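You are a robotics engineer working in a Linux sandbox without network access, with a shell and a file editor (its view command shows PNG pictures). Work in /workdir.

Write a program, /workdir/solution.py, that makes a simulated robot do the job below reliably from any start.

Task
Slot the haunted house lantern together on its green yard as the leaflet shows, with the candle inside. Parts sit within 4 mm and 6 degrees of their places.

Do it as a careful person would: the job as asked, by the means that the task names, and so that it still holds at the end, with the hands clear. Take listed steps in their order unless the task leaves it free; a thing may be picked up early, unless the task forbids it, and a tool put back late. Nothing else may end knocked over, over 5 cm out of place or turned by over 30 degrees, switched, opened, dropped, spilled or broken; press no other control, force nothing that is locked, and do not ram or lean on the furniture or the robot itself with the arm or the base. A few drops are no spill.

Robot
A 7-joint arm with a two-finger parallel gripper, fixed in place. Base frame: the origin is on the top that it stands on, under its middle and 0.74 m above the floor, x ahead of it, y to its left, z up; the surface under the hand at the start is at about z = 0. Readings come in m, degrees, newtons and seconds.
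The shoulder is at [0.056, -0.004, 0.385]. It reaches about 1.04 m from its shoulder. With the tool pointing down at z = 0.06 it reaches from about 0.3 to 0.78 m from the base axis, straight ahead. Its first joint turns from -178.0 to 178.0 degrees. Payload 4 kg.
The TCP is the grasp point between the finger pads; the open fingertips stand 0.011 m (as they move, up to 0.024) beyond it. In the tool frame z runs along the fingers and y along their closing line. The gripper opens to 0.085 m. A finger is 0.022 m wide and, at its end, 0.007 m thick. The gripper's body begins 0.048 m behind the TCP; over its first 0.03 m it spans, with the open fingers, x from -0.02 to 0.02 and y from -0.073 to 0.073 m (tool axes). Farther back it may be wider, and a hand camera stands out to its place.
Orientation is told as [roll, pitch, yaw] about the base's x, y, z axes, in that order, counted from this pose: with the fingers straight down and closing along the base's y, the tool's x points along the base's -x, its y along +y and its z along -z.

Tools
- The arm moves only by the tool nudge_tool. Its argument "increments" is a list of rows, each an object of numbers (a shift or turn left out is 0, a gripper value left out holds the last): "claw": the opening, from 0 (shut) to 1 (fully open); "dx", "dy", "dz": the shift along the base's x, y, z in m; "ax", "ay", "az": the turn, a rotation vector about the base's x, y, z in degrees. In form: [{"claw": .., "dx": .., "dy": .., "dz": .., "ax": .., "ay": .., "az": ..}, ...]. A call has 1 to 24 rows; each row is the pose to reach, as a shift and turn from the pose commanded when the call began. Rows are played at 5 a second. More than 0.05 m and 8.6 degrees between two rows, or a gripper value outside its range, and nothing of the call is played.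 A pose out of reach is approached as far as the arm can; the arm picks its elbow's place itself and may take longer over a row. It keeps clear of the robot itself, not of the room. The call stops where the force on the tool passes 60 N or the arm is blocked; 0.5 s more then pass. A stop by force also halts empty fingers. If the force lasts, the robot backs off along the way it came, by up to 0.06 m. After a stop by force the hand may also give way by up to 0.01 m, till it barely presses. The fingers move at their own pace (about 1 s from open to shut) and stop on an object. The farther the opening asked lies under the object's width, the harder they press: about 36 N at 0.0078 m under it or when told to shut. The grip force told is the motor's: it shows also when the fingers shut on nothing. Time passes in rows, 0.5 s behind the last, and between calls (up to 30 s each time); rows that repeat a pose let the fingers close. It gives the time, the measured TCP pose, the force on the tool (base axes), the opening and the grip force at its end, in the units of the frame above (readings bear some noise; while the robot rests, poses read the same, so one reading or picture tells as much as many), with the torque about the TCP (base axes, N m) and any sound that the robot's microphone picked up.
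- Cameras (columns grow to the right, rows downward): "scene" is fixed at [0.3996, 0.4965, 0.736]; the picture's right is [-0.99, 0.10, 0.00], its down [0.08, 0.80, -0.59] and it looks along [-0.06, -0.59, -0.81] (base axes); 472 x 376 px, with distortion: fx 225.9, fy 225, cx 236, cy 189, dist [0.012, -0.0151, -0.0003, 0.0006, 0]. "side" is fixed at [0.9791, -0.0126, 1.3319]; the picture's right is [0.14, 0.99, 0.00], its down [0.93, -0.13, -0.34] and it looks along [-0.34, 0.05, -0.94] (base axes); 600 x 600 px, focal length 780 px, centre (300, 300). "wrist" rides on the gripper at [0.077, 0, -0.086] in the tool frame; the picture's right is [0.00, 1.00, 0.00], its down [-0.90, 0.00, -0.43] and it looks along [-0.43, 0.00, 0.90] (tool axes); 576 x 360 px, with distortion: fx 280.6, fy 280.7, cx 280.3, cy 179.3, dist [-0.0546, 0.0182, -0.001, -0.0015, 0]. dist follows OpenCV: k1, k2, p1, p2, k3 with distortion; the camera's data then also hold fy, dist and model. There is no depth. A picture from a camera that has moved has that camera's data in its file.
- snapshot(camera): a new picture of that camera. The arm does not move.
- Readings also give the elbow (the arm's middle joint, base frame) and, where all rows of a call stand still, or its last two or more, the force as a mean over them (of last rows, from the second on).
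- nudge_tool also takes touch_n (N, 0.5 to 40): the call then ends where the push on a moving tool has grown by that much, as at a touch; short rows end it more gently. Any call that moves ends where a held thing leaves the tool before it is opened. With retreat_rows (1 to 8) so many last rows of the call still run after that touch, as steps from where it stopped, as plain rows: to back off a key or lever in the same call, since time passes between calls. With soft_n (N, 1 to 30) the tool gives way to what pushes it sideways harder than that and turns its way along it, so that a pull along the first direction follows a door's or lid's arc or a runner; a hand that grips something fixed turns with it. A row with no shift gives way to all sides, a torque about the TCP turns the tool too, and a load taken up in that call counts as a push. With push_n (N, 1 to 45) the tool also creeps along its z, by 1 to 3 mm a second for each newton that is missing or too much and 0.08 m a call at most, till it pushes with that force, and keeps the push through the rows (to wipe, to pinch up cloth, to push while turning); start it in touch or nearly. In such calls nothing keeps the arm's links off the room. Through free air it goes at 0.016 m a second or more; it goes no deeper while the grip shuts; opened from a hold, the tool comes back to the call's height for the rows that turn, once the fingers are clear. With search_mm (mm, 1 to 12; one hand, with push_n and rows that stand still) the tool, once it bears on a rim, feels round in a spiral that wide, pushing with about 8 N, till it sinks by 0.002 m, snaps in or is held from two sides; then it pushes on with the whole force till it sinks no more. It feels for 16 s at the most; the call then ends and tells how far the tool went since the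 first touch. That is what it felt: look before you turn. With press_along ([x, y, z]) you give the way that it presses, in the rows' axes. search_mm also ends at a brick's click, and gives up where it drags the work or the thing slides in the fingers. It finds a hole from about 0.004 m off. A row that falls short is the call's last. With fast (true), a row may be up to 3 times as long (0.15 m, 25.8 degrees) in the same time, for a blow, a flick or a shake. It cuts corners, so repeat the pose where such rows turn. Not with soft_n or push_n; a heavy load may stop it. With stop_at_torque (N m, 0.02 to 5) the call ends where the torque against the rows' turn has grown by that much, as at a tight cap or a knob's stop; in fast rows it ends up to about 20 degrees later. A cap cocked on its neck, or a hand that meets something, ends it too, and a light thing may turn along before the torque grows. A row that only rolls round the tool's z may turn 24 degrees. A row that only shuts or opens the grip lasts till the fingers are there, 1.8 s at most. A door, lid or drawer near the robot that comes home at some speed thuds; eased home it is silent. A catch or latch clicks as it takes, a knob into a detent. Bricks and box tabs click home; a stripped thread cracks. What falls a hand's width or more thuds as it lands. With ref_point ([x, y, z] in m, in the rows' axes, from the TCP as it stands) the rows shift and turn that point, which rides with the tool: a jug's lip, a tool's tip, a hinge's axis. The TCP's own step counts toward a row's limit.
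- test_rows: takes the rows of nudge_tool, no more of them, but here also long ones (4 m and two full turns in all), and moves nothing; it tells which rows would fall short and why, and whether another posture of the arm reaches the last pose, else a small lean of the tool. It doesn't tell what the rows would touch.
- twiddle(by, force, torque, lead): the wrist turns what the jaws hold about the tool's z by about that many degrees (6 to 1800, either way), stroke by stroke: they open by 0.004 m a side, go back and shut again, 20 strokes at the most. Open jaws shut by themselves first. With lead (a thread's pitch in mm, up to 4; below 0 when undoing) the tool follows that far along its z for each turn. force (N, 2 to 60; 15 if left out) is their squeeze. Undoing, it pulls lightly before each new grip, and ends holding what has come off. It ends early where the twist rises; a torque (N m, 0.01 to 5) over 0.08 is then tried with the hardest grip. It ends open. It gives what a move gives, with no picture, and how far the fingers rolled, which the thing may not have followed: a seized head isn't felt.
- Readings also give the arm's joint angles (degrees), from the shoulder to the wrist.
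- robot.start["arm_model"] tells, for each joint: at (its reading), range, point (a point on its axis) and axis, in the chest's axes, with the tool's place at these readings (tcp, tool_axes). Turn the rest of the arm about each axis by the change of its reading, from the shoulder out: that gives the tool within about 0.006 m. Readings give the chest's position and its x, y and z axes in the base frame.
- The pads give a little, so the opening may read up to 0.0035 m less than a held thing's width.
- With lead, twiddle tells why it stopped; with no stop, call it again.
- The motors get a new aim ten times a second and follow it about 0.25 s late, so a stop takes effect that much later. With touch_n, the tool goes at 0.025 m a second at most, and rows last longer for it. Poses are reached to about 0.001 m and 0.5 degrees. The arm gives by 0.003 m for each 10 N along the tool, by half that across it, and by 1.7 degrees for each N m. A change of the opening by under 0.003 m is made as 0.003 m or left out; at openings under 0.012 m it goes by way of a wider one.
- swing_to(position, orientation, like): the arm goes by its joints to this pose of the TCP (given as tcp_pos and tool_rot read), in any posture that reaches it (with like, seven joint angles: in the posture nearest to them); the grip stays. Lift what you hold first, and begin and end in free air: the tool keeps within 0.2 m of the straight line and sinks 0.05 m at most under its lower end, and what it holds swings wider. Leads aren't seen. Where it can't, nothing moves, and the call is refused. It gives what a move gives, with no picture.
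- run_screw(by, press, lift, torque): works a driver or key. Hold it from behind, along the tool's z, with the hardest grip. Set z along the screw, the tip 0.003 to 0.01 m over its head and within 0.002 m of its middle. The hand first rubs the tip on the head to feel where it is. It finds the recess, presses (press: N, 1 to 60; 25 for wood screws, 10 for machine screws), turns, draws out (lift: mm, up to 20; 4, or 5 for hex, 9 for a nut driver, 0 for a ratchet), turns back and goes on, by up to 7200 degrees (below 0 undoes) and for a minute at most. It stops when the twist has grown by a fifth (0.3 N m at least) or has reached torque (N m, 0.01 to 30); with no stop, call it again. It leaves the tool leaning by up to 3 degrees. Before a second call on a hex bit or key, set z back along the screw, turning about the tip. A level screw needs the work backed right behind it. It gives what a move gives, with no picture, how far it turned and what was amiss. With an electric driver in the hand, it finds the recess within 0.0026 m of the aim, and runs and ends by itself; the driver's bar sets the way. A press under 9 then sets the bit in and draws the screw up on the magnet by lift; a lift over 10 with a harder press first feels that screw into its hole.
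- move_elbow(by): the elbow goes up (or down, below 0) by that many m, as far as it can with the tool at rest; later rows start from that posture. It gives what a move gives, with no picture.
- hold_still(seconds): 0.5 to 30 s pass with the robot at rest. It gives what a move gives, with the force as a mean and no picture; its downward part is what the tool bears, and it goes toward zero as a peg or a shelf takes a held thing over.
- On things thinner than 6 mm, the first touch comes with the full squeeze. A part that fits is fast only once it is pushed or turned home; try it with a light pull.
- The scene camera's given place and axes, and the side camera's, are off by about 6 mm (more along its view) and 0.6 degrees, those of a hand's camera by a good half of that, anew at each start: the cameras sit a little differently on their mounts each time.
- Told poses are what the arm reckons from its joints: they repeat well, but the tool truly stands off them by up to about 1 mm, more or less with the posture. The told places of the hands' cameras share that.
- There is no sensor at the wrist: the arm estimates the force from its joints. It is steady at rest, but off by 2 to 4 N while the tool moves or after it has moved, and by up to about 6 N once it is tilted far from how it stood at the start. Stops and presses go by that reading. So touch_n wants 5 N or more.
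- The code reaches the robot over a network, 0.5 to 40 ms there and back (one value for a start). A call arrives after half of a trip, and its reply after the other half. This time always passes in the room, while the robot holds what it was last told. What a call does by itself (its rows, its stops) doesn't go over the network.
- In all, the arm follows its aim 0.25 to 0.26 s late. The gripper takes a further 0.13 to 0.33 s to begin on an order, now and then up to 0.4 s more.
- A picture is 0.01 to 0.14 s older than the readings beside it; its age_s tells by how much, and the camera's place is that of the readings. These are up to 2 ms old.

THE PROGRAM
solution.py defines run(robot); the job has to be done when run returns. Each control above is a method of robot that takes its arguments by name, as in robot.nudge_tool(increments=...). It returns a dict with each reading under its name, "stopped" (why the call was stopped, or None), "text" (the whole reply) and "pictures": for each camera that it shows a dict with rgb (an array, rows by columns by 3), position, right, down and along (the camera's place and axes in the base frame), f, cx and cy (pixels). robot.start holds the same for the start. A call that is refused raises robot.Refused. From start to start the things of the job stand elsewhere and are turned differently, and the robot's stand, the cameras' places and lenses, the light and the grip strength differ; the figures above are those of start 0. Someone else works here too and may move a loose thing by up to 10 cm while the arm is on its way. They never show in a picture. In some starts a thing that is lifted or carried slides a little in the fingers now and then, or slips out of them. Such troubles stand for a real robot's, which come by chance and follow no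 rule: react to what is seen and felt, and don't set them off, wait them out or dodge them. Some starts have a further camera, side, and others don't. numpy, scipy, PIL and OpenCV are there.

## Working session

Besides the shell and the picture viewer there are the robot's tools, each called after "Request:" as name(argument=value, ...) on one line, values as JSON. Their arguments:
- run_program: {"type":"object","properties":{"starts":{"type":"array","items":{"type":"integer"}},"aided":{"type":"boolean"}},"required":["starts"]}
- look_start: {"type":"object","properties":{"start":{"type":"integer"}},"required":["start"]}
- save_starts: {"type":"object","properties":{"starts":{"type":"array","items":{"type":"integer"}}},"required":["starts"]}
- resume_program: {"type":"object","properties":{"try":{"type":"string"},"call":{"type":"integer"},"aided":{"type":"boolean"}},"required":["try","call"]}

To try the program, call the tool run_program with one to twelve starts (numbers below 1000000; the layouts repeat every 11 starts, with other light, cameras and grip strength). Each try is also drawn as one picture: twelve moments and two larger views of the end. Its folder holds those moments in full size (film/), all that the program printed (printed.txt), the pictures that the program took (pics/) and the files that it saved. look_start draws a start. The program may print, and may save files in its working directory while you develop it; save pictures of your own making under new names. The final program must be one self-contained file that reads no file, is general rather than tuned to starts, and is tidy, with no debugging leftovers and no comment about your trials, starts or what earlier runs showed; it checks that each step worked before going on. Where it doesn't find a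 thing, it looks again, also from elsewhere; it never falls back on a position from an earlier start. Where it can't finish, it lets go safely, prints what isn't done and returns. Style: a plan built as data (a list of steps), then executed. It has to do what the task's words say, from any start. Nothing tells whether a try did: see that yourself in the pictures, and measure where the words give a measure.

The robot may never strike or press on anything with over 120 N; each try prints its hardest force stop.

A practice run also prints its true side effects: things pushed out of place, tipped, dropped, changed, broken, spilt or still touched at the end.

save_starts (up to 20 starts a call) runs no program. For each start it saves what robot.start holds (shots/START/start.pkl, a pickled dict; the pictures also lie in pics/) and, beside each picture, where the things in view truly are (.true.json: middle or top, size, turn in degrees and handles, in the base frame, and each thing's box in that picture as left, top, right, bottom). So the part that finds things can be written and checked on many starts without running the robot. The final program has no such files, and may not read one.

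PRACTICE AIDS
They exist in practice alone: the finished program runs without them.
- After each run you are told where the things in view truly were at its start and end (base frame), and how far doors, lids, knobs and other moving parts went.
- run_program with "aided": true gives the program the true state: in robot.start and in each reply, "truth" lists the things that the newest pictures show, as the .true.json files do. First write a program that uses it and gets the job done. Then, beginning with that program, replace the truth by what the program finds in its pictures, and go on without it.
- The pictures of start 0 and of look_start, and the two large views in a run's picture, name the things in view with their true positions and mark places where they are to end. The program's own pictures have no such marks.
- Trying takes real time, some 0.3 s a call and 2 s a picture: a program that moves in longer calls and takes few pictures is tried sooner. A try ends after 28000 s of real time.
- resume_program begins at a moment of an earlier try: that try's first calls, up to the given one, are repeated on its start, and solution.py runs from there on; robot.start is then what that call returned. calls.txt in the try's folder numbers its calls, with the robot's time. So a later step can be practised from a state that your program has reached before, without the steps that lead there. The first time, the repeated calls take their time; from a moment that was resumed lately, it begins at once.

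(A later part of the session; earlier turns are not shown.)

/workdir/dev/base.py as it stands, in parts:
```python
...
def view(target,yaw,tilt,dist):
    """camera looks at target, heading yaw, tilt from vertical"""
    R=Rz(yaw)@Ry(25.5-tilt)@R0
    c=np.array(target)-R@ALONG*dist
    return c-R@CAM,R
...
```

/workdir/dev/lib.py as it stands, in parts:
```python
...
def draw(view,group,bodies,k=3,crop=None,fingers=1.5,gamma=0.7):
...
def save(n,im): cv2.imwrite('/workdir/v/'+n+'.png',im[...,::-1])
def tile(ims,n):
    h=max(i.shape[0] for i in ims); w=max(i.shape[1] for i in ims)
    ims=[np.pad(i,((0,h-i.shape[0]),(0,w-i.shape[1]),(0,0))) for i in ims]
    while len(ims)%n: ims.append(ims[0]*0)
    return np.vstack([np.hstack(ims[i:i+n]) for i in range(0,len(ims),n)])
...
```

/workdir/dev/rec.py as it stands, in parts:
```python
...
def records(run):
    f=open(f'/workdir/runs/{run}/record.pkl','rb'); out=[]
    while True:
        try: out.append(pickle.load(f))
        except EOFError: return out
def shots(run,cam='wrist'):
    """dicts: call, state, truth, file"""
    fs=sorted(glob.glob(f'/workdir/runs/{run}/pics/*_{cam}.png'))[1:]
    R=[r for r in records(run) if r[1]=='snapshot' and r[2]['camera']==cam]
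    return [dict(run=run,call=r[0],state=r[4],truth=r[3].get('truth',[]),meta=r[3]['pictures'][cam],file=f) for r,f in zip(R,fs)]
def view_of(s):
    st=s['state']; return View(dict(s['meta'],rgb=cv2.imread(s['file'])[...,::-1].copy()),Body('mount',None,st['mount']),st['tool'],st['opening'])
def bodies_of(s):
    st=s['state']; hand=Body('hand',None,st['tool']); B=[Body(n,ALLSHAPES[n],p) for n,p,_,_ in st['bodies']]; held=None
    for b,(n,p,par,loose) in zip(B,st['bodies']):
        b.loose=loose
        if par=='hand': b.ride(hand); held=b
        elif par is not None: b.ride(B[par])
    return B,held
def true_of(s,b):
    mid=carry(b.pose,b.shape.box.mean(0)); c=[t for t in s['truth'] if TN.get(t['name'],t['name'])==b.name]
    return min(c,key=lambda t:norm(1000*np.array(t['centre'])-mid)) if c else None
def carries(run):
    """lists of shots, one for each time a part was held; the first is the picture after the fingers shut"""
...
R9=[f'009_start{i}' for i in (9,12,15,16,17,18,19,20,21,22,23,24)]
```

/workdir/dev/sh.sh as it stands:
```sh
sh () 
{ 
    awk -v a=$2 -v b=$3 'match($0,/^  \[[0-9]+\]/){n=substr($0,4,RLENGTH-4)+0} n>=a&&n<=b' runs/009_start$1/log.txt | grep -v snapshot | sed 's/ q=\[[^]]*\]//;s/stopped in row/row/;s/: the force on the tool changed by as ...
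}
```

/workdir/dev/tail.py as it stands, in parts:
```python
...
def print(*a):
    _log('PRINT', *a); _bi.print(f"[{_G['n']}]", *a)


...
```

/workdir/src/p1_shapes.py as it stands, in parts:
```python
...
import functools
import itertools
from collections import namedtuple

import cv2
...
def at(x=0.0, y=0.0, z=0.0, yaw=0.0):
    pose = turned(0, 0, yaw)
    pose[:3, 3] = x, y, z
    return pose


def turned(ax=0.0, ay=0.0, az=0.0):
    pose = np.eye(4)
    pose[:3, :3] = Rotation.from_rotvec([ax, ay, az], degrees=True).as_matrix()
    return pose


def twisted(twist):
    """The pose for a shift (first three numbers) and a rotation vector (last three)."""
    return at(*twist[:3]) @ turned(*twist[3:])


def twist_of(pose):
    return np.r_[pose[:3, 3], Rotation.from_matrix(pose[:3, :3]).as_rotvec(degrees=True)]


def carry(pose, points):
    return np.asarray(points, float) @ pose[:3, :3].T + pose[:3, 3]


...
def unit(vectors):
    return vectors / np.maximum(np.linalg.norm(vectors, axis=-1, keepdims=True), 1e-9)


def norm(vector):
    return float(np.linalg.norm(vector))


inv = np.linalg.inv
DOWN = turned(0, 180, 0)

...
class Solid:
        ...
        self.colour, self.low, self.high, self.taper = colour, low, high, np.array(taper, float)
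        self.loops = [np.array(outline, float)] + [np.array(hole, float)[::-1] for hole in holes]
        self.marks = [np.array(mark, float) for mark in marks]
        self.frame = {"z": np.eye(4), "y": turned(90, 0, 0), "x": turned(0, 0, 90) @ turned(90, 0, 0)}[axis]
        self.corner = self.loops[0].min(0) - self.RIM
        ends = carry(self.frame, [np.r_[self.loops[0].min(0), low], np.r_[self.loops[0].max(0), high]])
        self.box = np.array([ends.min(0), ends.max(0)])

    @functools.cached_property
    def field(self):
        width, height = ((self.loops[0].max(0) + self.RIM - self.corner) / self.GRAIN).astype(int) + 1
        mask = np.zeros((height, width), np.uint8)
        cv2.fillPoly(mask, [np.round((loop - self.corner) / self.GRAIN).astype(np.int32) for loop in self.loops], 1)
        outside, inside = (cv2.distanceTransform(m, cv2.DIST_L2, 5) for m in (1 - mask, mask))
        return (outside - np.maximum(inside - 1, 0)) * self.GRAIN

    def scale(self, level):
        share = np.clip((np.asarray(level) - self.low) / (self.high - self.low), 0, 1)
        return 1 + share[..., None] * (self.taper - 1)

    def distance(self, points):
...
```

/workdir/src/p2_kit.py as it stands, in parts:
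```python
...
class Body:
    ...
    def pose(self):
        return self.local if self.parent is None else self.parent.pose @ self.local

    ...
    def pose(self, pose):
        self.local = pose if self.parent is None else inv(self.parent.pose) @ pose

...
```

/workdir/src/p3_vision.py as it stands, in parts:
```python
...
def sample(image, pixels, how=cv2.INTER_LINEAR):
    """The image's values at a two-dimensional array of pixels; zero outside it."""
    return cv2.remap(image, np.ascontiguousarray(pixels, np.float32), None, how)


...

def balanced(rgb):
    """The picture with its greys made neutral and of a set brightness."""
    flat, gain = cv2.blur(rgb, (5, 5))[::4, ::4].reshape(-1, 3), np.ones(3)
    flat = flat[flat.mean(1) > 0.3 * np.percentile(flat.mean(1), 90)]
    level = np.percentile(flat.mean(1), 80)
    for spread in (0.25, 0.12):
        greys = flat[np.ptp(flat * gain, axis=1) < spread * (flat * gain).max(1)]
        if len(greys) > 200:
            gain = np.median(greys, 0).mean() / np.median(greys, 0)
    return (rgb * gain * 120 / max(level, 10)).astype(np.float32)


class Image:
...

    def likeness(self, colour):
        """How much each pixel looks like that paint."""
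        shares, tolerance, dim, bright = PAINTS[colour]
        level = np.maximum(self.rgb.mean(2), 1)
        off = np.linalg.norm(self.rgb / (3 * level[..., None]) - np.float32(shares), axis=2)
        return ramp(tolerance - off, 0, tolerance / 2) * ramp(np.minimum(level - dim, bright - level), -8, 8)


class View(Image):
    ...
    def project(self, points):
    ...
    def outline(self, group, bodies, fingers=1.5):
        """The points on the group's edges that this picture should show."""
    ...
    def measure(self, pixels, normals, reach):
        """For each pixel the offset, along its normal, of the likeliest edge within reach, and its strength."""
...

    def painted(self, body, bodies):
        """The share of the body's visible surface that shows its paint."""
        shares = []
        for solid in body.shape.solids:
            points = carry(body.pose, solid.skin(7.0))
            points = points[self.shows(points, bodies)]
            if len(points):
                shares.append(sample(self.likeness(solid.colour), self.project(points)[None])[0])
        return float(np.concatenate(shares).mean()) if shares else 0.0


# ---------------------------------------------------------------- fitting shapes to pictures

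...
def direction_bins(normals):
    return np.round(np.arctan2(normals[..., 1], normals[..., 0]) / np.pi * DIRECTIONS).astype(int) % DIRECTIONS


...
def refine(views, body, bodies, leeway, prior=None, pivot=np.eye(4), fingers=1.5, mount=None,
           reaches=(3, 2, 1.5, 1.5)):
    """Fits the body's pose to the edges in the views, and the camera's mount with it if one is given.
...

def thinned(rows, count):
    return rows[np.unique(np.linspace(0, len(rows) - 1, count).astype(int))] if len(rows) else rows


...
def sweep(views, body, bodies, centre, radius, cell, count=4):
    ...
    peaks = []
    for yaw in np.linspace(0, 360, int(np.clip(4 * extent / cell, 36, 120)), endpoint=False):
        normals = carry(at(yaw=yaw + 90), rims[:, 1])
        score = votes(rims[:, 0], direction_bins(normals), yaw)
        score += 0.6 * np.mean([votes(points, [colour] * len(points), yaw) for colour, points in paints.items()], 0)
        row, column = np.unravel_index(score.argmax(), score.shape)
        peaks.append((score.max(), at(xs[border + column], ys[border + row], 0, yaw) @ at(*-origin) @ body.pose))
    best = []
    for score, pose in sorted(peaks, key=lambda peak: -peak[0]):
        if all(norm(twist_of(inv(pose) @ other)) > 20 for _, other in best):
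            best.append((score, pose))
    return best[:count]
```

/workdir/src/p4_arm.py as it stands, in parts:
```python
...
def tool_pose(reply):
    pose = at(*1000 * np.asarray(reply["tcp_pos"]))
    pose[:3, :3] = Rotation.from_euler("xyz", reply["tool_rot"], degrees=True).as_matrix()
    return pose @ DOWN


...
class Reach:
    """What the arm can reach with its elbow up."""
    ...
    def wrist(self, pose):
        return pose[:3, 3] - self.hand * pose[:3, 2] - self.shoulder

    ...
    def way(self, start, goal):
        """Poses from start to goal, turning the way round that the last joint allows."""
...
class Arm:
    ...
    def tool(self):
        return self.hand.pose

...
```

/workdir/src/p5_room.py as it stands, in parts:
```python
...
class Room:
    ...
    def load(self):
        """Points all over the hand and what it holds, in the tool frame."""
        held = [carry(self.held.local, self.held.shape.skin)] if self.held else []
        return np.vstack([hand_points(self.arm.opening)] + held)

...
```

```bash
cd /workdir && cat runs/0*/log.txt | grep -o "STOP .*" | sed 's/[0-9.]\+/N/g' | cut -c1-200 | sort | uniq -c | sort -rn | head -20; grep -h "STOP" runs/009*/log.txt | grep -v "touch_n" | cut -c1-420; echo; grep -h "'touch_n': 9" runs/009*/log.txt | grep STOP | cut -c1-250; grep -h "^== " runs/009*/log.txt | awk '{print $2, $(NF-1)}' | sort | uniq -c
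```

```text
    127 STOP stopped in row N: the force on the tool changed by as much as was asked; the commanded pose now lies on the ro 
     19 STOP stopped in row N: the force on the tool changed by as much as was asked; the commanded pose now lies on the r 
      1 STOP stopped in row N: the held thing left the tool; the commanded pose is now the measured one 
  [123] nudge 11  t=204 p=[601.7 178.3 192.4] r=[0.2, 0.2, -138.9] F=[1.0, -0.7, -1.6] w=0.0 q=[ -6  57 -50  75  45  67  -7] STOP stopped in row 4: the held thing left the tool; the commanded pose is now the measured one 

  [79] nudge 20 {'touch_n': 9} t=135 p=[387.7   9.1 194.4] r=[-0.1, -9.5, 133.6] F=[-1.3, 0.4, -0.4] w=5.9 q=[-35  34 -43 118  22  44 -68] STOP stopped in row 8: the force on the tool changed by as much as was asked; the commanded pose now lies on th
  [83] nudge 20 {'touch_n': 9} t=141 p=[389.2   7.6 187.2] r=[0.1, -9.3, 134.0] F=[1.0, -0.5, -1.2] w=5.9 q=[-34  35 -42 119  23  43 -67] STOP stopped in row 11: the force on the tool changed by as much as was asked; the commanded pose now lies on th
  [87] nudge 20 {'touch_n': 9} t=147 p=[387.1   9.3 205. ] r=[0.0, -9.6, 133.5] F=[1.4, 1.5, 0.5] w=5.9 q=[-36  33 -43 118  20  46 -66] STOP stopped in row 6: the force on the tool changed by as much as was asked; the commanded pose now lies on the r
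  [91] nudge 20 {'touch_n': 9} t=152 p=[388.    8.2 205.1] r=[0.1, -9.8, 134.0] F=[-0.2, -0.1, 2.5] w=5.9 q=[-36  33 -43 117  20  46 -65] STOP stopped in row 6: the force on the tool changed by as much as was asked; the commanded pose now lies on the
  [95] nudge 20 {'touch_n': 9} t=157 p=[387.5   8.6 212.4] r=[-0.1, -9.6, 133.5] F=[0.5, 0.9, 1.3] w=5.9 q=[-36  32 -44 117  19  46 -65] STOP stopped in row 5: the force on the tool changed by as much as was asked; the commanded pose now lies on the 
  [99] nudge 4 {'touch_n': 9} t=165 p=[ 182.5 -215.6  131.5] r=[0.1, -9.6, 48.7] F=[-0.9, 1.3, 2.4] w=5.9 q=[-84  32 -17 139   2  14 -64] STOP stopped in row 4: the force on the tool changed by as much as was asked; the commanded pose now lies on the
      1 bat -180
      9 bat 0
      2 candle -30
     12 candle 0
     11 door 0
     18 fence 0
     18 gravestone 0
     15 narrow -180
      8 narrow 0
     12 roof 0
      1 roof 180
     13 round-window 0
      4 tree -180
      6 tree 180
```

```bash
cd /workdir && source dev/sh.sh; sh 18 50 75 210; python3 - <<'E'
exec(open('/workdir/dev/rec.py').read())
D=[]
for run in R9:
    last=None
    for r in records(run):
        if r[1]=='nudge_tool':
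            f=np.array(r[3]['contact_force'])
            if 'touch_n' in r[2] and not r[3]['stopped'] and last is not None: D.append(f-last)
            last=f
D=np.array(D); print(len(D),np.percentile(D,[0,1,10,50,90,99,100],axis=0))
E
```

```text
  [50] nudge 1  t=92 p=[466.7  37.3 112.7] r=[0.0, 0.0, -161.4] F=[-0.5, 0.7, -2.6] w=34.4  
== round-window wall hold [  0.86  -0.    79.87  15.69  -0.   179.32] turn 0 
  [51] nudge 10  t=95 p=[297.3 -90.2 153. ] r=[0.2, -9.8, -134.4] F=[1.9, -0.2, -1.3] w=34.4  
recognise parts board True [ 328.2 -197.1   20.    46. ] back=0.74 TRUE-est [-0.1 -1.2  0. ] yaw 0.0 tilt 0 
confirms round-window wall True back=0.77 paint=0.56 TRUE-est [-0.1  0.2  0. ] yaw 0.0 tilt 0
  [53] nudge 13 {'touch_n': 9} t=99 p=[297.3 -90.3  97.7] r=[0.0, -10.0, -133.9] F=[0.2, -0.7, -0.1] w=34.4  
  [54] nudge 1  t=100 p=[298.  -90.5  97.6] r=[0.0, -10.0, -133.9] F=[-0.5, -0.5, 0.1] w=6.0  
  [56] nudge 5  t=102 p=[298.  -90.3 120.6] r=[0.0, -10.0, -133.9] F=[-0.6, -1.0, -1.2] w=6.0  
  [57] nudge 9  t=104 p=[440.6  61.8 164.7] r=[0.0, -10.0, -131.7] F=[-1.3, -1.2, 0.3] w=6.0  
recognise yard True [493.7  13.8  21.   48.5] back=0.85 TRUE-est [ 0.3 -0.1  1. ] yaw 0.5 tilt 0 
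held round-window wall back=0.72 TRUE-est [-0.1 -0.1 -0.1] yaw -0.3 tilt 0
  [59] nudge 11 {'touch_n': 9} t=107 p=[440.8  61.4 125. ] r=[0.0, -10.0, -131.6] F=[0.3, -0.3, -1.0] w=6.0  
recognise yard True [493.6  13.9  21.   48.6] back=0.81 TRUE-est [ 0.3 -0.3  1. ] yaw 0.4 tilt 0 
held round-window wall back=0.75 TRUE-est [-0.6 -0.3 -0.4] yaw -0.4 tilt 0
  [61] nudge 4 {'touch_n': 12} t=109 p=[441.   61.6 116.8] r=[0.0, -10.0, -131.7] F=[1.2, -1.2, -0.6] w=6.0  
  [62] nudge 9 {'touch_n': 12} t=111 p=[441.   61.7  99.5] r=[0.0, -10.0, -131.7] F=[0.8, 1.0, 0.2] w=6.0 STOP row 9 touch; the commanded pose now lies on the ro 
press round-window wall 0.8
  [63] nudge 1  t=112 p=[441.   61.7  99.4] r=[0.0, -10.0, -131.7] F=[1.0, 0.7, -0.3] w=20.0  
  [64] nudge 5  t=114 p=[441.5  61.  154.9] r=[0.0, -10.0, -131.7] F=[-0.2, -0.7, -0.6] w=20.0  
confirms round-window wall True back=0.99 paint=0.47 TRUE-est [-0.2  0.3  1. ] yaw -0.6 tilt 0
  [66] nudge 1  t=115 p=[440.6  61.2 154.5] r=[0.0, -10.0, -131.7] F=[-0.1, -0.7, -1.4] w=34.0  
== narrow wall hold [ -2.47   0.    79.28   0.   -30.     0.  ] turn 0 
  [67] nudge 20  t=120 p=[300.5 -86.7 154. ] r=[0.0, -22.7, 114.3] F=[1.7, 0.1, 1.9] w=34.0  
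  [68] nudge 13  t=123 p=[ 215.5 -175.   154.1] r=[0.0, -30.1, 46.3] F=[1.2, 2.6, 0.7] w=34.0  
recognise parts board True [ 327.8 -196.8   19.9   46.1] back=0.63 TRUE-est [-0.  -1.7  0.1] yaw -0.1 tilt 0 
confirms narrow wall True back=1.00 paint=0.34 TRUE-est [-0.  -0.3  0.1] yaw -0.1 tilt 0
  [70] nudge 13 {'touch_n': 9} t=127 p=[ 215.  -175.2   98.9] r=[0.0, -30.0, 46.3] F=[-1.6, 2.3, 0.7] w=34.0  
  [71] nudge 1  t=128 p=[ 215.  -175.2   98.9] r=[0.0, -30.0, 46.3] F=[-1.3, 2.5, 0.7] w=6.0  
  [73] nudge 5  t=130 p=[ 214.8 -175.1  122.1] r=[0.0, -30.0, 46.3] F=[-0.8, -0.4, -2.5] w=6.0  
  [74] nudge 19  t=134 p=[442.7  -0.3 218.1] r=[0.0, -30.2, 138.5] F=[-0.9, -1.9, -2.0] w=6.0  
recognise yard True [493.4  14.4  21.   48.7] back=0.84 TRUE-est [ 0.1 -0.7  1. ] yaw 0.3 tilt 0 
held narrow wall back=0.52 TRUE-est [-0.3  0.2 -0.1] yaw -0.5 tilt 0
551 [[-5.5  -3.8  -2.7 ]
 [-4.15 -2.8  -2.05]
 [-1.7  -1.5  -0.8 ]
 [-0.1   0.    0.4 ]
 [ 1.1   1.1   3.3 ]
 [ 2.05  2.3  10.8 ]
 [ 2.8   4.6  11.1 ]]
```

```bash
cd /workdir && grep -n -i "reach\|short" runs/009*/log.txt | cut -c1-520 | head -12; python3 - <<'E'
exec(open('/workdir/dev/rec.py').read())
R=records('009_start18'); print(R[62][3].keys()); print(R[62][3]['stopped'])
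for run in R9:
    R=records(run); reach=Reach(R[0][3]); sp=[(norm(reach.wrist(tool_pose(r[3]))),r[3]['joint angles'][3],r[0]) for r in R if r[1]=='nudge_tool']
    print(run,round(reach.far),np.round(max(sp),1),np.round(min(sp),1),round(reach.near))
E
```

```text
runs/009_start15/log.txt:319:  [211] nudge 14  t=355 p=[306.9 636.5 159.2] r=[0.2, -9.6, -89.4] F=[-0.5, 0.2, 1.7] w=5.9 q=[ 70  84 -35   2  38 104  20]  out of reach, approached as far as the arm can: row 12 (row 12: joint 4 at its end (1 is at the shoulder); short by 0.006 m and 0.0 degrees)
dict_keys(['stopped', 'clock', 'tcp_pos', 'tool_rot', 'contact_force', 'wrist_torque', 'gripper_width', 'gripper_force', 'joint angles', 'elbow', "joints allow a turn about the tool's z of", 'chest position', 'chest axes', 'stopped in row 9', 'truth', 'pictures'])
stopped in row 9: the force on the tool changed by as much as was asked; the commanded pose now lies on the row's line, as far along as the tool got
009_start9 721 [720.7  21.8  31. ] [280.7 137.3  50. ] 265
009_start12 721 [714.7  26.1  30. ] [286.9 136.2  71. ] 265
009_start15 720 [734.9   1.5 211. ] [270.3 139.4  68. ] 265
009_start16 721 [720.7  21.9  31. ] [270.9 139.   50. ] 265
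009_start17 721 [698.7  35.3  27. ] [273.1 139.  130. ] 265
009_start18 720 [703.7  32.6  32. ] [279.8 137.6  53. ] 265
009_start19 721 [702.   33.5  31. ] [272.6 138.8  75. ] 265
009_start20 721 [721.2  21.4  29. ] [281.2 137.3  50. ] 265
009_start21 721 [712.6  27.6  36. ] [266.3 140.3 134. ] 265
009_start22 721 [708.8  29.5  29. ] [265.2 140.5 220. ] 265
009_start23 721 [721.3  21.4  29. ] [285.7 136.6 109. ] 265
009_start24 721 [712.1  27.7  35. ] [273.1 139.1  75. ] 265
```

```bash
cd /workdir && cat > dev/mkheld.py <<'E'
exec(open('/workdir/dev/rec.py').read())
import collections
out=[]; X=collections.defaultdict(list)
for run in sys.argv[1:] or R9:
    for c in carries(run):
        B,h=bodies_of(c[0]); t0=true_of(c[0],h)
        if t0 and t0['tilt']>3: continue
        l0=h.local; refine([view_of(c[0])],h,B,(1.5,0.5,0.3,0.3,0.3,0.3),pivot=inv(h.local),fingers=0.3); loc=h.local
        if t0:
            fx=unit(c[0]['state']['tool'][:3,0]*(1,1,0)); X[h.name].append([(1000*np.array(t0['centre'])-carry(c[0]['state']['tool']@l,h.shape.box.mean(0)))@fx for l in (l0,loc)])
        for s in c[1:3]:
            B,h=bodies_of(s)
            if true_of(s,h) and s['state']['opening']>3: out.append((s,loc))
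pickle.dump(out,open('/workdir/dev/held.pkl','wb')); print(len(out))
for k,v in X.items(): print(k,'mean',np.mean(v,0),'sd',np.std(v,0),'max',np.abs(v).max(0))
E
time python3 dev/mkheld.py
```

```text
250
candle mean [0.69 0.64] sd [0.43 0.28] max [1.3  0.98]
round-window wall mean [0.02 0.4 ] sd [0.41 0.51] max [1.11 1.83]
narrow wall mean [0.1  0.09] sd [0.54 0.57] max [1.31 1.67]
door wall mean [0.03 0.56] sd [0.45 0.63] max [0.89 1.58]
roof mean [0.28 0.31] sd [0.57 0.48] max [1.68 1.5 ]
bat mean [0.11 0.11] sd [0.58 0.52] max [0.92 0.87]
tree mean [-0.12 -0.1 ] sd [0.72 0.39] max [1.2  0.61]
gravestone mean [0.12 0.39] sd [0.69 0.53] max [1.58 1.78]
fence mean [0.46 0.09] sd [0.7  0.49] max [1.53 1.15]
real	0m20.459s
user	0m19.225s
sys	0m0.345s
```

```bash
cd /workdir && cat > dev/hf2.py <<'E'
exec(open('/workdir/dev/rec.py').read())
import multiprocessing as mp
P=dict(pw=0.5,b=0.25,K=10,paint=0.0,sig=0.8,pr=0.3,reach=1.5)
for a in sys.argv[1:]:
    if '=' in a: k,v=a.split('='); P[k]=float(v)
def poses_of(twists):
    poses = np.tile(np.eye(4), (len(twists), 1, 1))
    poses[:, :3, :3], poses[:, :3, 3] = Rotation.from_rotvec(twists[:, 3:], degrees=True).as_matrix(), twists[:, :3]
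    return poses
def rarity(line):
    return 1 / ((line.normals @ line.normals.T) ** 8).sum(1) ** P['pw']
def agreement(view, body, bodies, fingers):
    line = view.outline([body], bodies, fingers)
    if not len(line.points): return -99
    offsets, strength = view.measure(line.pixels, line.normals, P['reach'])
    fit = strength * np.exp(-(offsets / P['sig']) ** 2)
    if P['paint']:
        sides=np.array([line.pixels+s*2*line.normals for s in (1,-1)])
        like=np.max([sample(view.likeness(solid.colour),sides) for solid in body.shape.solids],0)
        fit=fit*(1-P['paint']+P['paint']*like.max(0))
    if P['pw']==0:
        across = np.abs(line.lines @ view.tool[:3, 1]) > 0.9
        return (fit[across] - P['b']).sum() / 2 + (3 * (fit[~across].mean()) if (~across).any() else 0)
    return (fit-P['b'])@rarity(line)
def fit_held(view, part, bodies):
    prior, pivot = part.pose, inv(part.pose) @ at(*carry(part.pose,part.shape.box.mean(0))) @ at(*-view.tool[:3,3]) @ view.tool
    frame=prior@pivot
    line = view.outline([part], bodies, 0.3)
    across = np.abs(line.lines @ view.tool[:3, 1]) > 0.9
    pick = np.r_[thinned(np.flatnonzero(across), 30), thinned(np.flatnonzero(~across), 30)]
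    weights = np.where(across[pick], 0.5, 0.1)
    grid = np.array(list(itertools.product(np.arange(-8, 8.1, 1), [0], np.arange(-3, 20.1, 1), [0], np.arange(-14, 14.1, 1), [0])), float)
    moves = frame @ poses_of(grid) @ inv(frame)
    spots = view.project(np.einsum("gij,nj->gni", moves[:, :3, :3], line.points[pick]) + moves[:, None, :3, 3])
    spots = np.clip(np.round(spots).astype(int), 0, view.size - 1)
    maps = np.array([cv2.GaussianBlur(m, (0, 0), 0.8) for m in view.edge_maps])
    down=-view.tool[2,:3]
    def cost(t):
        s=t[...,:3]@down; side=np.linalg.norm(t[...,:3]-s[...,None]*down,axis=-1)
        return P['pr']*((side/3)**2+(s/16)**2+(np.minimum(s,0)/2)**2+(t[...,4]/(2+0.6*np.abs(s)))**2)
    scores = maps[direction_bins(line.normals[pick]), spots[..., 1], spots[..., 0]] @ weights - cost(grid)
    starts = [np.zeros(6)]
    for _ in range(int(P['K'])):
        starts.append(grid[scores.argmax()])
        scores[np.linalg.norm(grid - starts[-1], axis=1) < 3] = -9
    fits = []
    for i, twist in enumerate(starts):
        part.pose = frame @ twisted(twist) @ inv(pivot)
        refine([view], part, bodies, (2, 0.2, 2, 0.1, 2, 0.1) if i else (0.3, 0.2, 0.3, 0.1, 0.2, 0.1), pivot=pivot, fingers=0.3, reaches=(2.5, 1.5))
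        t = twist_of(inv(frame) @ part.pose @ pivot)
        fits.append((agreement(view, part, bodies, 0.3) - cost(t), t, part.pose))
    return max(fits[1:], key=lambda f: f[0]), fits[0]
D=pickle.load(open('/workdir/dev/held.pkl','rb'))
def one(a):
    i,fake=a; s,loc=D[i]; B,h=bodies_of(s); t=true_of(s,h); v=view_of(s); fx=unit(v.tool[:3,0]*(1,1,0)); mid=h.shape.box.mean(0); rng=np.random.default_rng(i)
    if s['run'][-2:] in ('15','17','21') : h.local=loc
    err=lambda: (lambda e: np.array([e@fx,e[2],t['tilt']-np.degrees(np.arccos(min(h.pose[2,2],1)))]))(1000*np.array(t['centre'])-carry(h.pose,mid))
    e0=err(); slid=abs(e0[1])>1.9 or abs(e0[2])>1.9
    if fake:
        if slid: return None
        d=rng.uniform(3,15); c=carry(h.pose,mid); h.pose=at(*c+fx*rng.normal()*1.2+(0,0,d))@turned(*v.tool[:3,1]*rng.normal()*0.45*d)@at(*-c)@h.pose; e0=err()
    best,zero=fit_held(v,h,B); h.pose=best[2]
    return dict(i=i,run=s['run'],call=s['call'],name=h.name,fake=fake,slid=slid,e0=e0,e1=err(),gain=best[0]-zero[0],t=best[1][[0,2,4]])
if __name__=='__main__':
    with mp.Pool(2) as p: R=[r for r in p.map(one,[(i,f) for i in range(len(D)) for f in (0,1) if not f or i%2==0]) if r]
    pickle.dump(R,open('/workdir/dev/hf2.out','wb'))
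    moved=lambda r: norm(r['t'])>2.5; good=lambda r: abs(r['e1'][0])<3 and abs(r['e1'][1])<4 and abs(r['e1'][2])<3.5
    U=[r for r in R if not r['fake'] and not r['slid']]; S=[r for r in R if r['fake'] or r['slid']]
    print(P,len(U),len(S))
    for m in (0,0.3,0.6,1,1.5): print('margin',m,'false',sum(moved(r) and r['gain']>m for r in U),'false&bad',sum(moved(r) and r['gain']>m and not good(r) for r in U),'| found good',sum(r['gain']>m and good(r) for r in S),'bad',sum(r['gain']>m and not good(r) for r in S),'missed',sum(r['gain']<=m for r in S))
    if 'v' in sys.argv:
        for r in U+S:
            if (r['gain']>0.3 and not good(r)) or (r in S and r['gain']<=0.6 if False else ((r['fake'] or r['slid']) and r['gain']<=0.6)): print(r['run'][9:],r['call'],r['name'],'fake' if r['fake'] else '',r['e0'].round(1),r['e1'].round(1),'%.1f'%r['gain'])
E
export OMP_NUM_THREADS=1 OPENBLAS_NUM_THREADS=1; time python3 dev/hf2.py pw=0 ; python3 dev/hf2.py pw=0.5 v
```

```text
{'pw': 0.0, 'b': 0.25, 'K': 10, 'paint': 0.0, 'sig': 0.8, 'pr': 0.3, 'reach': 1.5} 222 139
margin 0 false 37 false&bad 13 | found good 130 bad 9 missed 0
margin 0.3 false 29 false&bad 9 | found good 130 bad 9 missed 0
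margin 0.6 false 23 false&bad 7 | found good 129 bad 9 missed 1
margin 1 false 19 false&bad 4 | found good 129 bad 9 missed 1
margin 1.5 false 14 false&bad 0 | found good 122 bad 9 missed 8
{'pw': 0.5, 'b': 0.25, 'K': 10, 'paint': 0.0, 'sig': 0.8, 'pr': 0.3, 'reach': 1.5} 222 139
margin 0 false 30 false&bad 13 | found good 129 bad 10 missed 0
margin 0.3 false 26 false&bad 12 | found good 128 bad 10 missed 1
margin 0.6 false 16 false&bad 7 | found good 128 bad 10 missed 1
margin 1 false 7 false&bad 2 | found good 128 bad 10 missed 1
margin 1.5 false 2 false&bad 0 | found good 121 bad 9 missed 9
16 88 narrow wall  [ 0.2 -0.  -0.4] [ 0.2  5.8 -2. ] 0.6
18 200 gravestone  [ 0.1  0.6 -0. ] [ 0.5  4.3 -0. ] 0.9
20 89 narrow wall  [-0.   0.1 -0.2] [-0.4  5.2 -1.9] 0.7
20 194 gravestone  [ 0.8  0.1 -0.1] [ 1.7  5.  -0.9] 0.5
22 159 tree  [ 0.1 -0.1 -0.2] [-0.4  4.2 -1. ] 0.8
23 128 narrow wall  [ 0.2  0.1 -0.2] [ 0.4  5.6 -0.8] 0.6
23 197 tree  [-0.2 -0.1 -0.2] [-1.1  1.4 -3.9] 0.7
23 200 tree  [-0.  -0.6 -0.2] [-0.9  1.  -3.9] 0.5
24 62 round-window wall  [-0.5 -0.3 -0.2] [ 1.6  7.9 -0.9] 1.1
24 166 tree  [-0.3 -0.1 -0.2] [-0.8  4.1 -0.2] 0.5
24 200 gravestone  [ 1.1  0.3 -0.3] [ 2.   4.9 -3.6] 1.4
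24 203 gravestone  [ 0.6  0.8 -0.2] [ 1.2  4.3 -2.7] 0.7
15 141 bat  [-0.7 -7.1 -0.1] [ 0.1  5.8 -3.4] 2.9
16 193 gravestone fake [ -0.5 -14.6  -7.7] [ 1.1 -1.8 -7.4] 3.8
16 210 fence fake [  0.4 -12.  -12.8] [ 0.9 -4.5 -4.4] 2.2
18 197 gravestone fake [ -1.1 -14.4  -0.7] [-0.  -0.5 -4.1] 3.7
19 180 gravestone  [-1.5 -2.1 -0.1] [-1.4 -1.5 -0.4] 0.1
20 89 narrow wall fake [ 0.4 -9.9 -1. ] [-0.3  6.1 -2. ] 2.7
20 194 gravestone fake [ -0.3 -11.5  -6.7] [ 1.4 -5.2 -9.2] 1.5
23 128 narrow wall fake [  2.  -14.3  -9. ] [ 0.3  4.1 -0.5] 5.1
23 197 tree fake [ -2.6 -14.2  -8.1] [-4.4  3.7 -7.7] 3.4
24 146 bat fake [ 2.4 -7.8 -3.7] [ 0.3  6.1 -4.8] 3.5
24 163 tree fake [ -0.3 -10.5  -5.2] [-2.5 -1.4 -4.3] 3.1
real	4m16.716s
user	7m41.516s
sys	0m10.758s
```

```bash
cd /workdir && export OMP_NUM_THREADS=1 OPENBLAS_NUM_THREADS=1; python3 dev/hf2.py pw=0.5 paint=0.6;  python3 dev/hf2.py pw=0.5 b=0.1 sig=1.0; python3 dev/hf2.py pw=0.7
```

```text
{'pw': 0.5, 'b': 0.25, 'K': 10, 'paint': 0.6, 'sig': 0.8, 'pr': 0.3, 'reach': 1.5} 222 139
margin 0 false 31 false&bad 11 | found good 126 bad 13 missed 0
margin 0.3 false 25 false&bad 11 | found good 125 bad 13 missed 1
margin 0.6 false 12 false&bad 6 | found good 125 bad 13 missed 1
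margin 1 false 5 false&bad 2 | found good 122 bad 12 missed 5
margin 1.5 false 1 false&bad 1 | found good 115 bad 11 missed 13
{'pw': 0.5, 'b': 0.1, 'K': 10, 'paint': 0.0, 'sig': 1.0, 'pr': 0.3, 'reach': 1.5} 222 139
margin 0 false 27 false&bad 9 | found good 127 bad 12 missed 0
margin 0.3 false 24 false&bad 9 | found good 126 bad 12 missed 1
margin 0.6 false 14 false&bad 5 | found good 126 bad 12 missed 1
margin 1 false 5 false&bad 1 | found good 126 bad 12 missed 1
margin 1.5 false 1 false&bad 0 | found good 119 bad 11 missed 9
Still running in the background as job /tmp/bash_jobs.1000/95488e7ed89f (pid 3750).
```

```bash
cd /workdir && cp -r src /tmp/src_ctx3 && python3 - <<'E'
import re
p='src/p1_shapes.py'; s=open(p).read()
s=s.replace('''def twisted(twist):
    """The pose for a shift (first three numbers) and a rotation vector (last three)."""
    return at(*twist[:3]) @ turned(*twist[3:])
''','''def twisted(twist):
    """The pose for a shift (first three numbers) and a rotation vector (last three), or the poses for rows of them."""
    twist = np.array(twist, float)
    pose = np.tile(np.eye(4), twist.shape[:-1] + (1, 1))
    pose[..., :3, :3], pose[..., :3, 3] = Rotation.from_rotvec(twist[..., 3:], degrees=True).as_matrix(), twist[..., :3]
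    return pose
''')
s=s.replace('''inv = np.linalg.inv
''','''def cheapest(options, extra):
    """The least costly of the (cost, choice) pairs once their extra cost, worked out only as needed, is added."""
    best = (np.inf, None)
    for cost, choice in sorted(options, key=FIRST):
        if cost >= best[0]:
            break
        best = min(best, (cost + extra(choice), choice), key=FIRST)
    return best


inv = np.linalg.inv
FIRST = operator.itemgetter(0)
''')
s=s.replace("import itertools\n","import itertools\nimport operator\n")
open(p,'w').write(s)

p='src/p3_vision.py'; s=open(p).read()
s=s.replace('''    def likeness(self, colour):''','''    @functools.cached_property
    def soft_edge_maps(self):
        return np.array([cv2.GaussianBlur(edges, (0, 0), 0.8) for edges in self.edge_maps])

    def likeness(self, colour):''')
a=s.index('    def painted(self, body, bodies):'); b=s.index('# ---------------------------------------------------------------- fitting')
s=s[:a]+'''    def agreement(self, body, bodies, fingers=1.5):
        """How much speaks for the body's pose, less what speaks against it."""
        line = self.outline([body], bodies, fingers)
        if not len(line.points):
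            return 0.0
        offsets, strength = self.measure(line.pixels, line.normals, 1.5)
        return float((strength * np.exp(-(offsets / 0.8) ** 2) - 0.25) @ rarity(line))


'''+s[b:]
s=s.replace('''def balanced(rgb):''','''def rarity(line):
    """Weights by which a few short edges hold their own against long ones that run another way."""
    return ((line.normals @ line.normals.T) ** 8).sum(1) ** -0.5


def balanced(rgb):''')
s=s.replace('''def thinned(rows, count):''','''def best_fit(views, body, bodies, twists, penalty, leeway, pivot, fingers=1.5, count=10):
    """Tries the twists about the pivot and refines the likeliest; returns the best one's score and pose."""
    before, frame = body.pose, body.pose @ pivot
    moves, scores, fits = frame @ twisted(twists) @ inv(frame), -penalty(twists), []
    for view in views:
        line = view.outline([body], bodies, fingers)
        if len(line.points):
            sums = np.cumsum(rarity(line))
            pick = np.searchsorted(sums, (np.arange(64) + 0.5) / 64 * sums[-1])
            spots = view.project(np.einsum("gij,nj->gni", moves[:, :3, :3], line.points[pick]) + moves[:, None, :3, 3])
            spots = np.clip(np.round(spots).astype(int), 0, view.size - 1)
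            found = view.soft_edge_maps[direction_bins(line.normals[pick]), spots[..., 1], spots[..., 0]]
            scores = scores + sums[-1] * found.mean(1)
    for _ in range(count):
        body.pose = moves[scores.argmax()] @ before
        scores[np.linalg.norm(twists - twists[scores.argmax()], axis=1) < 3] = -np.inf
        refine(views, body, bodies, leeway, pivot=pivot, fingers=fingers, reaches=(2.5, 1.5))
        score = sum(view.agreement(body, bodies, fingers) for view in views)
        fits.append((score - penalty(twist_of(inv(frame) @ body.pose @ pivot)), body.pose))
    body.pose = before
    return max(fits, key=FIRST)


def grid_of(*ranges):
    """All twists made of the whole numbers in these ranges."""
    return np.array(list(itertools.product(*(range(low, high + 1) for low, high in ranges))), float)


def track(view, part, bodies):
    """Follows a held part as it slides and turns between the pads; tells how far it went."""
    def penalty(twists):
        drop = twists[..., :3] @ -view.tool[2, :3]
        aside = np.linalg.norm(twists[..., :3] + drop[..., None] * view.tool[2, :3], axis=-1)
        turn = twists[..., 4] / (2 + 0.6 * np.abs(drop))
        return 0.3 * ((aside / 3) ** 2 + (drop / 16) ** 2 + (np.minimum(drop, 0) / 2) ** 2 + turn ** 2)

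    before, pivot = part.pose, inv(part.local) @ at(*carry(part.local, part.shape.box.mean(0)))
    still, _ = best_fit([view], part, bodies, np.zeros((1, 6)), penalty, (0.3, 0.2, 0.3, 0.1, 0.2, 0.1), pivot, 0.3, 1)
    slides = grid_of((-8, 8), (0, 0), (-3, 20), (0, 0), (-14, 14), (0, 0))
    score, pose = best_fit([view], part, bodies, slides, penalty, (2, 0.2, 2, 0.1, 2, 0.1), pivot, 0.3)
    if score > still + 1.3:
        part.pose = pose
    return norm(twist_of(inv(before @ pivot) @ part.pose @ pivot))


def thinned(rows, count):''')
s=s.replace("key=lambda peak: -peak[0])","key=FIRST, reverse=True)")
open(p,'w').write(s)
E
cat > dev/hf3.py <<'E'
exec(open('/workdir/dev/rec.py').read())
import multiprocessing as mp
D=pickle.load(open('/workdir/dev/held.pkl','rb'))
def one(a):
    i,fake=a; s,loc=D[i]; B,h=bodies_of(s); t=true_of(s,h); v=view_of(s); fx=unit(v.tool[:3,0]*(1,1,0)); mid=h.shape.box.mean(0); rng=np.random.default_rng(i)
    if s['run'][-2:] in ('15','17','21') : h.local=loc
    err=lambda: (lambda e: np.array([e@fx,e[2],t['tilt']-np.degrees(np.arccos(min(h.pose[2,2],1)))]))(1000*np.array(t['centre'])-carry(h.pose,mid))
    e0=err(); slid=abs(e0[1])>1.9 or abs(e0[2])>1.9
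    if fake:
        if slid: return None
        d=rng.uniform(3,15); c=carry(h.pose,mid); h.pose=at(*c+fx*rng.normal()*1.2+(0,0,d))@turned(*v.tool[:3,1]*rng.normal()*0.45*d)@at(*-c)@h.pose; e0=err()
    m=track(v,h,B)
    return dict(i=i,run=s['run'],call=s['call'],name=h.name,fake=fake,slid=slid,e0=e0,e1=err(),m=m)
if __name__=='__main__':
    with mp.Pool(2) as p: R=[r for r in p.map(one,[(i,f) for i in range(len(D)) for f in (0,1) if not f or i%2==0]) if r]
    good=lambda r: abs(r['e1'][0])<3 and abs(r['e1'][1])<4 and abs(r['e1'][2])<3.5
    U=[r for r in R if not r['fake'] and not r['slid']]; S=[r for r in R if r['fake'] or r['slid']]
    print(len(U),len(S),'false',sum(r['m']>2.5 for r in U),'small',sum(0.01<r['m']<=2.5 for r in U),'false&bad',sum(not good(r) for r in U),'| good',sum(r['m']>2.5 and good(r) for r in S),'bad',sum(r['m']>2.5 and not good(r) for r in S),'missed',sum(r['m']<=2.5 for r in S))
    for r in U:
        if r['m']>0.01: print(r['run'][9:],r['call'],r['name'],r['e0'].round(1),r['e1'].round(1))
    for r in S:
        if not good(r) or r['m']<2.5: print('S',r['run'][9:],r['call'],r['name'],'fake' if r['fake'] else '',r['e0'].round(1),r['e1'].round(1))
E
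export OMP_NUM_THREADS=1 OPENBLAS_NUM_THREADS=1; time python3 dev/hf3.py
```

```text
222 139 false 3 small 12 false&bad 0 | good 123 bad 11 missed 5
9 39 candle [-0.2 -0.3 -0.1] [ 0.1 -1.8 -0.3]
9 41 candle [ 0.5 -0.1 -0.1] [ 0.7 -1.7 -0.4]
12 40 candle [ 0.8 -0.5 -0.3] [ 0.2 -2.3 -0.4]
12 42 candle [ 1.1 -0.4 -0.2] [ 0.5 -2.2 -0.1]
12 187 gravestone [-0.4  0.3 -0.4] [-0.2 -0.9 -0.3]
12 190 gravestone [-1.3  0.8 -0.2] [-1.1 -0.3 -0.3]
16 39 candle [ 0.7 -0.1 -0.2] [ 0.1 -1.7 -0.2]
16 41 candle [ 1.1  0.6 -0.2] [ 0.5 -1.  -0.2]
19 39 candle [ 1.4 -0.4 -0.3] [ 0.4 -2.  -0.3]
19 41 candle [ 1.5 -0.6 -0.2] [ 0.5 -2.3 -0.2]
20 39 candle [ 1.1  0.2 -0.1] [ 0.1 -1.4 -0.1]
20 41 candle [ 1.6 -0.3 -0.1] [ 0.5 -2.  -0.2]
22 39 candle [ 0.7  0.2 -0.2] [-0.3 -2.1 -0.2]
22 41 candle [ 1.1  0.3 -0.2] [ 0.1 -2.  -0.2]
24 200 gravestone [ 1.1  0.3 -0.3] [ 1.6  3.8 -2.6]
S 12 110 door wall  [-0.2 -3.6  0.8] [ 0.1 -1.5  0.1]
S 15 141 bat  [-0.7 -7.1 -0.1] [-0.1  4.7 -2.7]
S 16 193 gravestone fake [ -0.5 -14.6  -7.7] [ 0.9 -2.7 -7.1]
S 16 210 fence fake [  0.4 -12.  -12.8] [ 0.7 -4.5 -6.5]
S 19 114 door wall  [ 2.  -2.5 -0.1] [ 1.8 -0.1 -0.3]
S 19 144 bat fake [ 3.1 -4.6 -2.9] [ 3.3  3.4 -1.7]
S 19 180 gravestone  [-1.5 -2.1 -0.1] [-1.5 -2.1 -0.1]
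S 19 244 fence  [ 1.9 -8.4 -0.1] [ 1.9 -8.4 -0.1]
S 19 246 fence  [ 1.4 -8.2 -0.1] [ 1.4 -8.2 -0.1]
S 20 89 narrow wall fake [ 0.4 -9.9 -1. ] [-0.5  4.9 -1.9]
S 20 194 gravestone fake [ -0.3 -11.5  -6.7] [ 1.4 -5.2 -9.2]
S 23 128 narrow wall fake [  2.  -14.3  -9. ] [ 0.3  4.1 -0.5]
S 23 197 tree fake [ -2.6 -14.2  -8.1] [-4.4  3.7 -7.7]
S 24 96 narrow wall fake [ -0.8 -10.6  -3.9] [ 0.8  9.4 -1. ]
S 24 113 door wall fake [ -0.7 -13.1  -3.1] [ 0.7  5.1 -1.1]
S 24 146 bat fake [ 2.4 -7.8 -3.7] [ 0.3  6.1 -4.8]
real	5m31.866s
user	7m39.182s
sys	0m16.535s
```

```bash
cd /workdir && grep -h "candle" runs/009_start1[68]/log.txt runs/009_start2[02]/log.txt | cut -c1-150; source dev/sh.sh; sh 18 36 50 200; cat > dev/t20.py <<'E'
exec(open('/workdir/dev/rec.py').read())
ims=[]
for run in ('009_start18','009_start20'):
    S=shots(run); k=[i for i,s in enumerate(S) if any(b[2]=='hand' for b in s['state']['bodies'])][0]
    for s in (S[k-1],S[k],S[k+1],S[k+3]):
        B,h=bodies_of(s); c=[b for b in B if b.name=='candle'][0]; v=view_of(s); x,y=v.project(carry(c.pose,[(0,0,15)]))[0].astype(int)
        ims.append(draw(v,[c],B,k=3,fingers=0.3,crop=(x-65,max(y-65,0),x+65,y+65)))
save('a',tile(ims,4))
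E
python3 dev/t20.py
```

```text
== candle hold [  0.    -0.    24.61   0.    -0.   150.  ] turn 0 cpu=3.0
recognise candle True [740.2 113.   32.   58.4] back=0.80 TRUE-est [ 0.4 -0.7 -0. ] yaw -8.4 tilt 0 cpu=0.2
confirms candle True back=0.77 paint=0.33 TRUE-est [ 0.5 -0.7 -0. ] yaw -0.4 tilt 0
held candle back=0.53 TRUE-est [ 0.7 -0.2 -0.1] yaw 0.0 tilt 0
held candle back=0.53 TRUE-est [ 0.9 -0.7  0.6] yaw 0.0 tilt 0
press candle -1.5
confirms candle True back=0.37 paint=0.29 TRUE-est [ 0.2 -0.4 -4.1] yaw 2.0 tilt 0
confirms candle False back=0.00 paint=0.00 TRUE-est [-0.1 -0.8 -4.1] yaw 1.8 tilt 0
confirms candle False back=0.00 paint=0.00 TRUE-est [-0.1 -0.6 -4.1] yaw 1.9 tilt 0
confirms candle False back=0.00 paint=0.00 TRUE-est [-0.3 -0.1 -4.2] yaw 1.9 tilt 0
== candle hold [  0.    -0.    24.61   0.    -0.   150.  ] turn 0 cpu=3.9
recognise candle True [742.9 121.   32.   41. ] back=0.69 TRUE-est [ 0.1 -0.   0. ] yaw 7.0 tilt 0 cpu=0.4
confirms candle True back=0.72 paint=0.25 TRUE-est [ 0.1 -0.1  0. ] yaw 0.2 tilt 0
held candle back=0.61 TRUE-est [-0.1 -0.8  0. ] yaw 0.3 tilt 0
held candle back=0.63 TRUE-est [ 0.1 -0.8 -0.5] yaw 0.3 tilt 0
press candle -0.7
confirms candle True back=0.15 paint=0.27 TRUE-est [-0.1  0.2 -3. ] yaw 1.4 tilt 0
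confirms candle False back=0.00 paint=0.00 TRUE-est [-1.  -0.1 -3.1] yaw 1.4 tilt 0
confirms candle False back=0.00 paint=0.00 TRUE-est [-0.6  0.1 -3.1] yaw 1.5 tilt 0
confirms candle False back=0.00 paint=0.00 TRUE-est [-0.1 -0.1 -3.1] yaw 1.5 tilt 0
== candle hold [  0.    -0.    24.61   0.    -0.   150.  ] turn 0 cpu=2.9
recognise candle True [736.8 123.5  32.   47.7] back=0.77 TRUE-est [ 0.5  0.2 -0. ] yaw -2.7 tilt 0 cpu=0.3
confirms candle True back=0.78 paint=0.31 TRUE-est [ 0.5  0.2 -0. ] yaw -0.0 tilt 0
held candle back=0.60 TRUE-est [ 1.  -0.6  0.2] yaw -0.1 tilt 0
held candle back=0.55 TRUE-est [ 1.6 -0.4 -0.3] yaw -0.1 tilt 0
press candle -1.8
confirms candle True back=0.27 paint=0.27 TRUE-est [-0.  -0.3 -4.4] yaw 2.8 tilt 0
confirms candle False back=0.00 paint=0.00 TRUE-est [ 0.  -1.  -4.3] yaw 2.7 tilt 0
confirms candle False back=0.00 paint=0.00 TRUE-est [ 0.2 -1.  -4.3] yaw 2.6 tilt 0
confirms candle False back=0.00 paint=0.00 TRUE-est [-0.5 -0.7 -4.4] yaw 2.6 tilt 0
== candle hold [  0.    -0.    24.61   0.    -0.   150.  ] turn 0 cpu=4.0
recognise candle True [701.3 159.1  32.   28.2] back=0.65 TRUE-est [ 0.6 -0.4 -0. ] yaw 16.8 tilt 0 cpu=0.2
confirms candle True back=0.72 paint=0.34 TRUE-est [ 0.5 -0.6 -0. ] yaw -0.0 tilt 0
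held candle back=0.47 TRUE-est [1.1 0.4 0.2] yaw 0.1 tilt 0
held candle back=0.45 TRUE-est [1.5 0.3 0.3] yaw 0.1 tilt 0
press candle -1.9
confirms candle True back=0.26 paint=0.26 TRUE-est [ 0.7  0.8 -4.6] yaw 1.8 tilt 0
confirms candle False back=0.00 paint=0.00 TRUE-est [-0.1  0.3 -4.7] yaw 1.9 tilt 0
confirms candle False back=0.00 paint=0.00 TRUE-est [ 0.1 -0.3 -4.7] yaw 1.8 tilt 0
confirms candle False back=0.00 paint=0.00 TRUE-est [-1.1  0.1 -4.7] yaw 1.9 tilt 0
recognise candle True [742.9 121.   32.   41. ] back=0.69 TRUE-est [ 0.1 -0.   0. ] yaw 7.0 tilt 0 
confirms candle True back=0.72 paint=0.25 TRUE-est [ 0.1 -0.1  0. ] yaw 0.2 tilt 0
  [37] nudge 17 {'touch_n': 9} t=76 p=[742.8 120.8  56.3] r=[0.1, 0.0, -162.3] F=[0.8, -0.3, 1.2] w=64.4  
  [38] nudge 1  t=78 p=[743.  120.8  56.7] r=[0.0, 0.0, -162.3] F=[0.8, -0.3, 1.6] w=35.6  
  [40] nudge 5  t=79 p=[743.5 120.7  77. ] r=[0.1, 0.1, -162.3] F=[0.3, 0.9, -0.9] w=35.6  
  [41] nudge 12  t=82 p=[467.5  37.6  75.7] r=[0.0, 0.0, -161.4] F=[2.5, 0.6, -0.8] w=35.6  
recognise yard True [493.7  14.   21.   48.6] back=0.90 TRUE-est [ 0.2 -0.2  1. ] yaw 0.4 tilt 0 
held candle back=0.61 TRUE-est [-0.1 -0.8  0. ] yaw 0.3 tilt 0
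  [43] nudge 4 {'touch_n': 9} t=84 p=[467.4  37.5  69.2] r=[0.0, 0.0, -161.4] F=[0.8, -0.2, 0.8] w=35.6  
recognise yard True [493.5  13.9  21.   48.6] back=0.90 TRUE-est [ 0.5 -0.3  1. ] yaw 0.4 tilt 0 
held candle back=0.63 TRUE-est [ 0.1 -0.8 -0.5] yaw 0.3 tilt 0
  [45] nudge 4 {'touch_n': 12} t=86 p=[467.1  37.5  61.4] r=[0.0, 0.0, -161.4] F=[1.8, 0.8, 0.4] w=35.6  
  [46] nudge 8 {'touch_n': 12} t=88 p=[467.5  37.2  45. ] r=[0.0, 0.0, -161.5] F=[-2.5, -0.9, 10.0] w=35.6  
press candle -0.7
  [47] nudge 1  t=89 p=[467.4  37.4  45. ] r=[0.0, 0.0, -161.4] F=[0.5, -0.8, -0.1] w=50.4  
  [48] nudge 6  t=91 p=[466.7  37.3 112.8] r=[0.0, 0.0, -161.4] F=[-0.4, 0.5, -2.6] w=50.4  
confirms candle True back=0.15 paint=0.27 TRUE-est [-0.1  0.2 -3. ] yaw 1.4 tilt 0
  [50] nudge 1  t=92 p=[466.7  37.3 112.7] r=[0.0, 0.0, -161.4] F=[-0.5, 0.7, -2.6] w=34.4  
== round-window wall hold [  0.86  -0.    79.87  15.69  -0.   179.32] turn 0 
```

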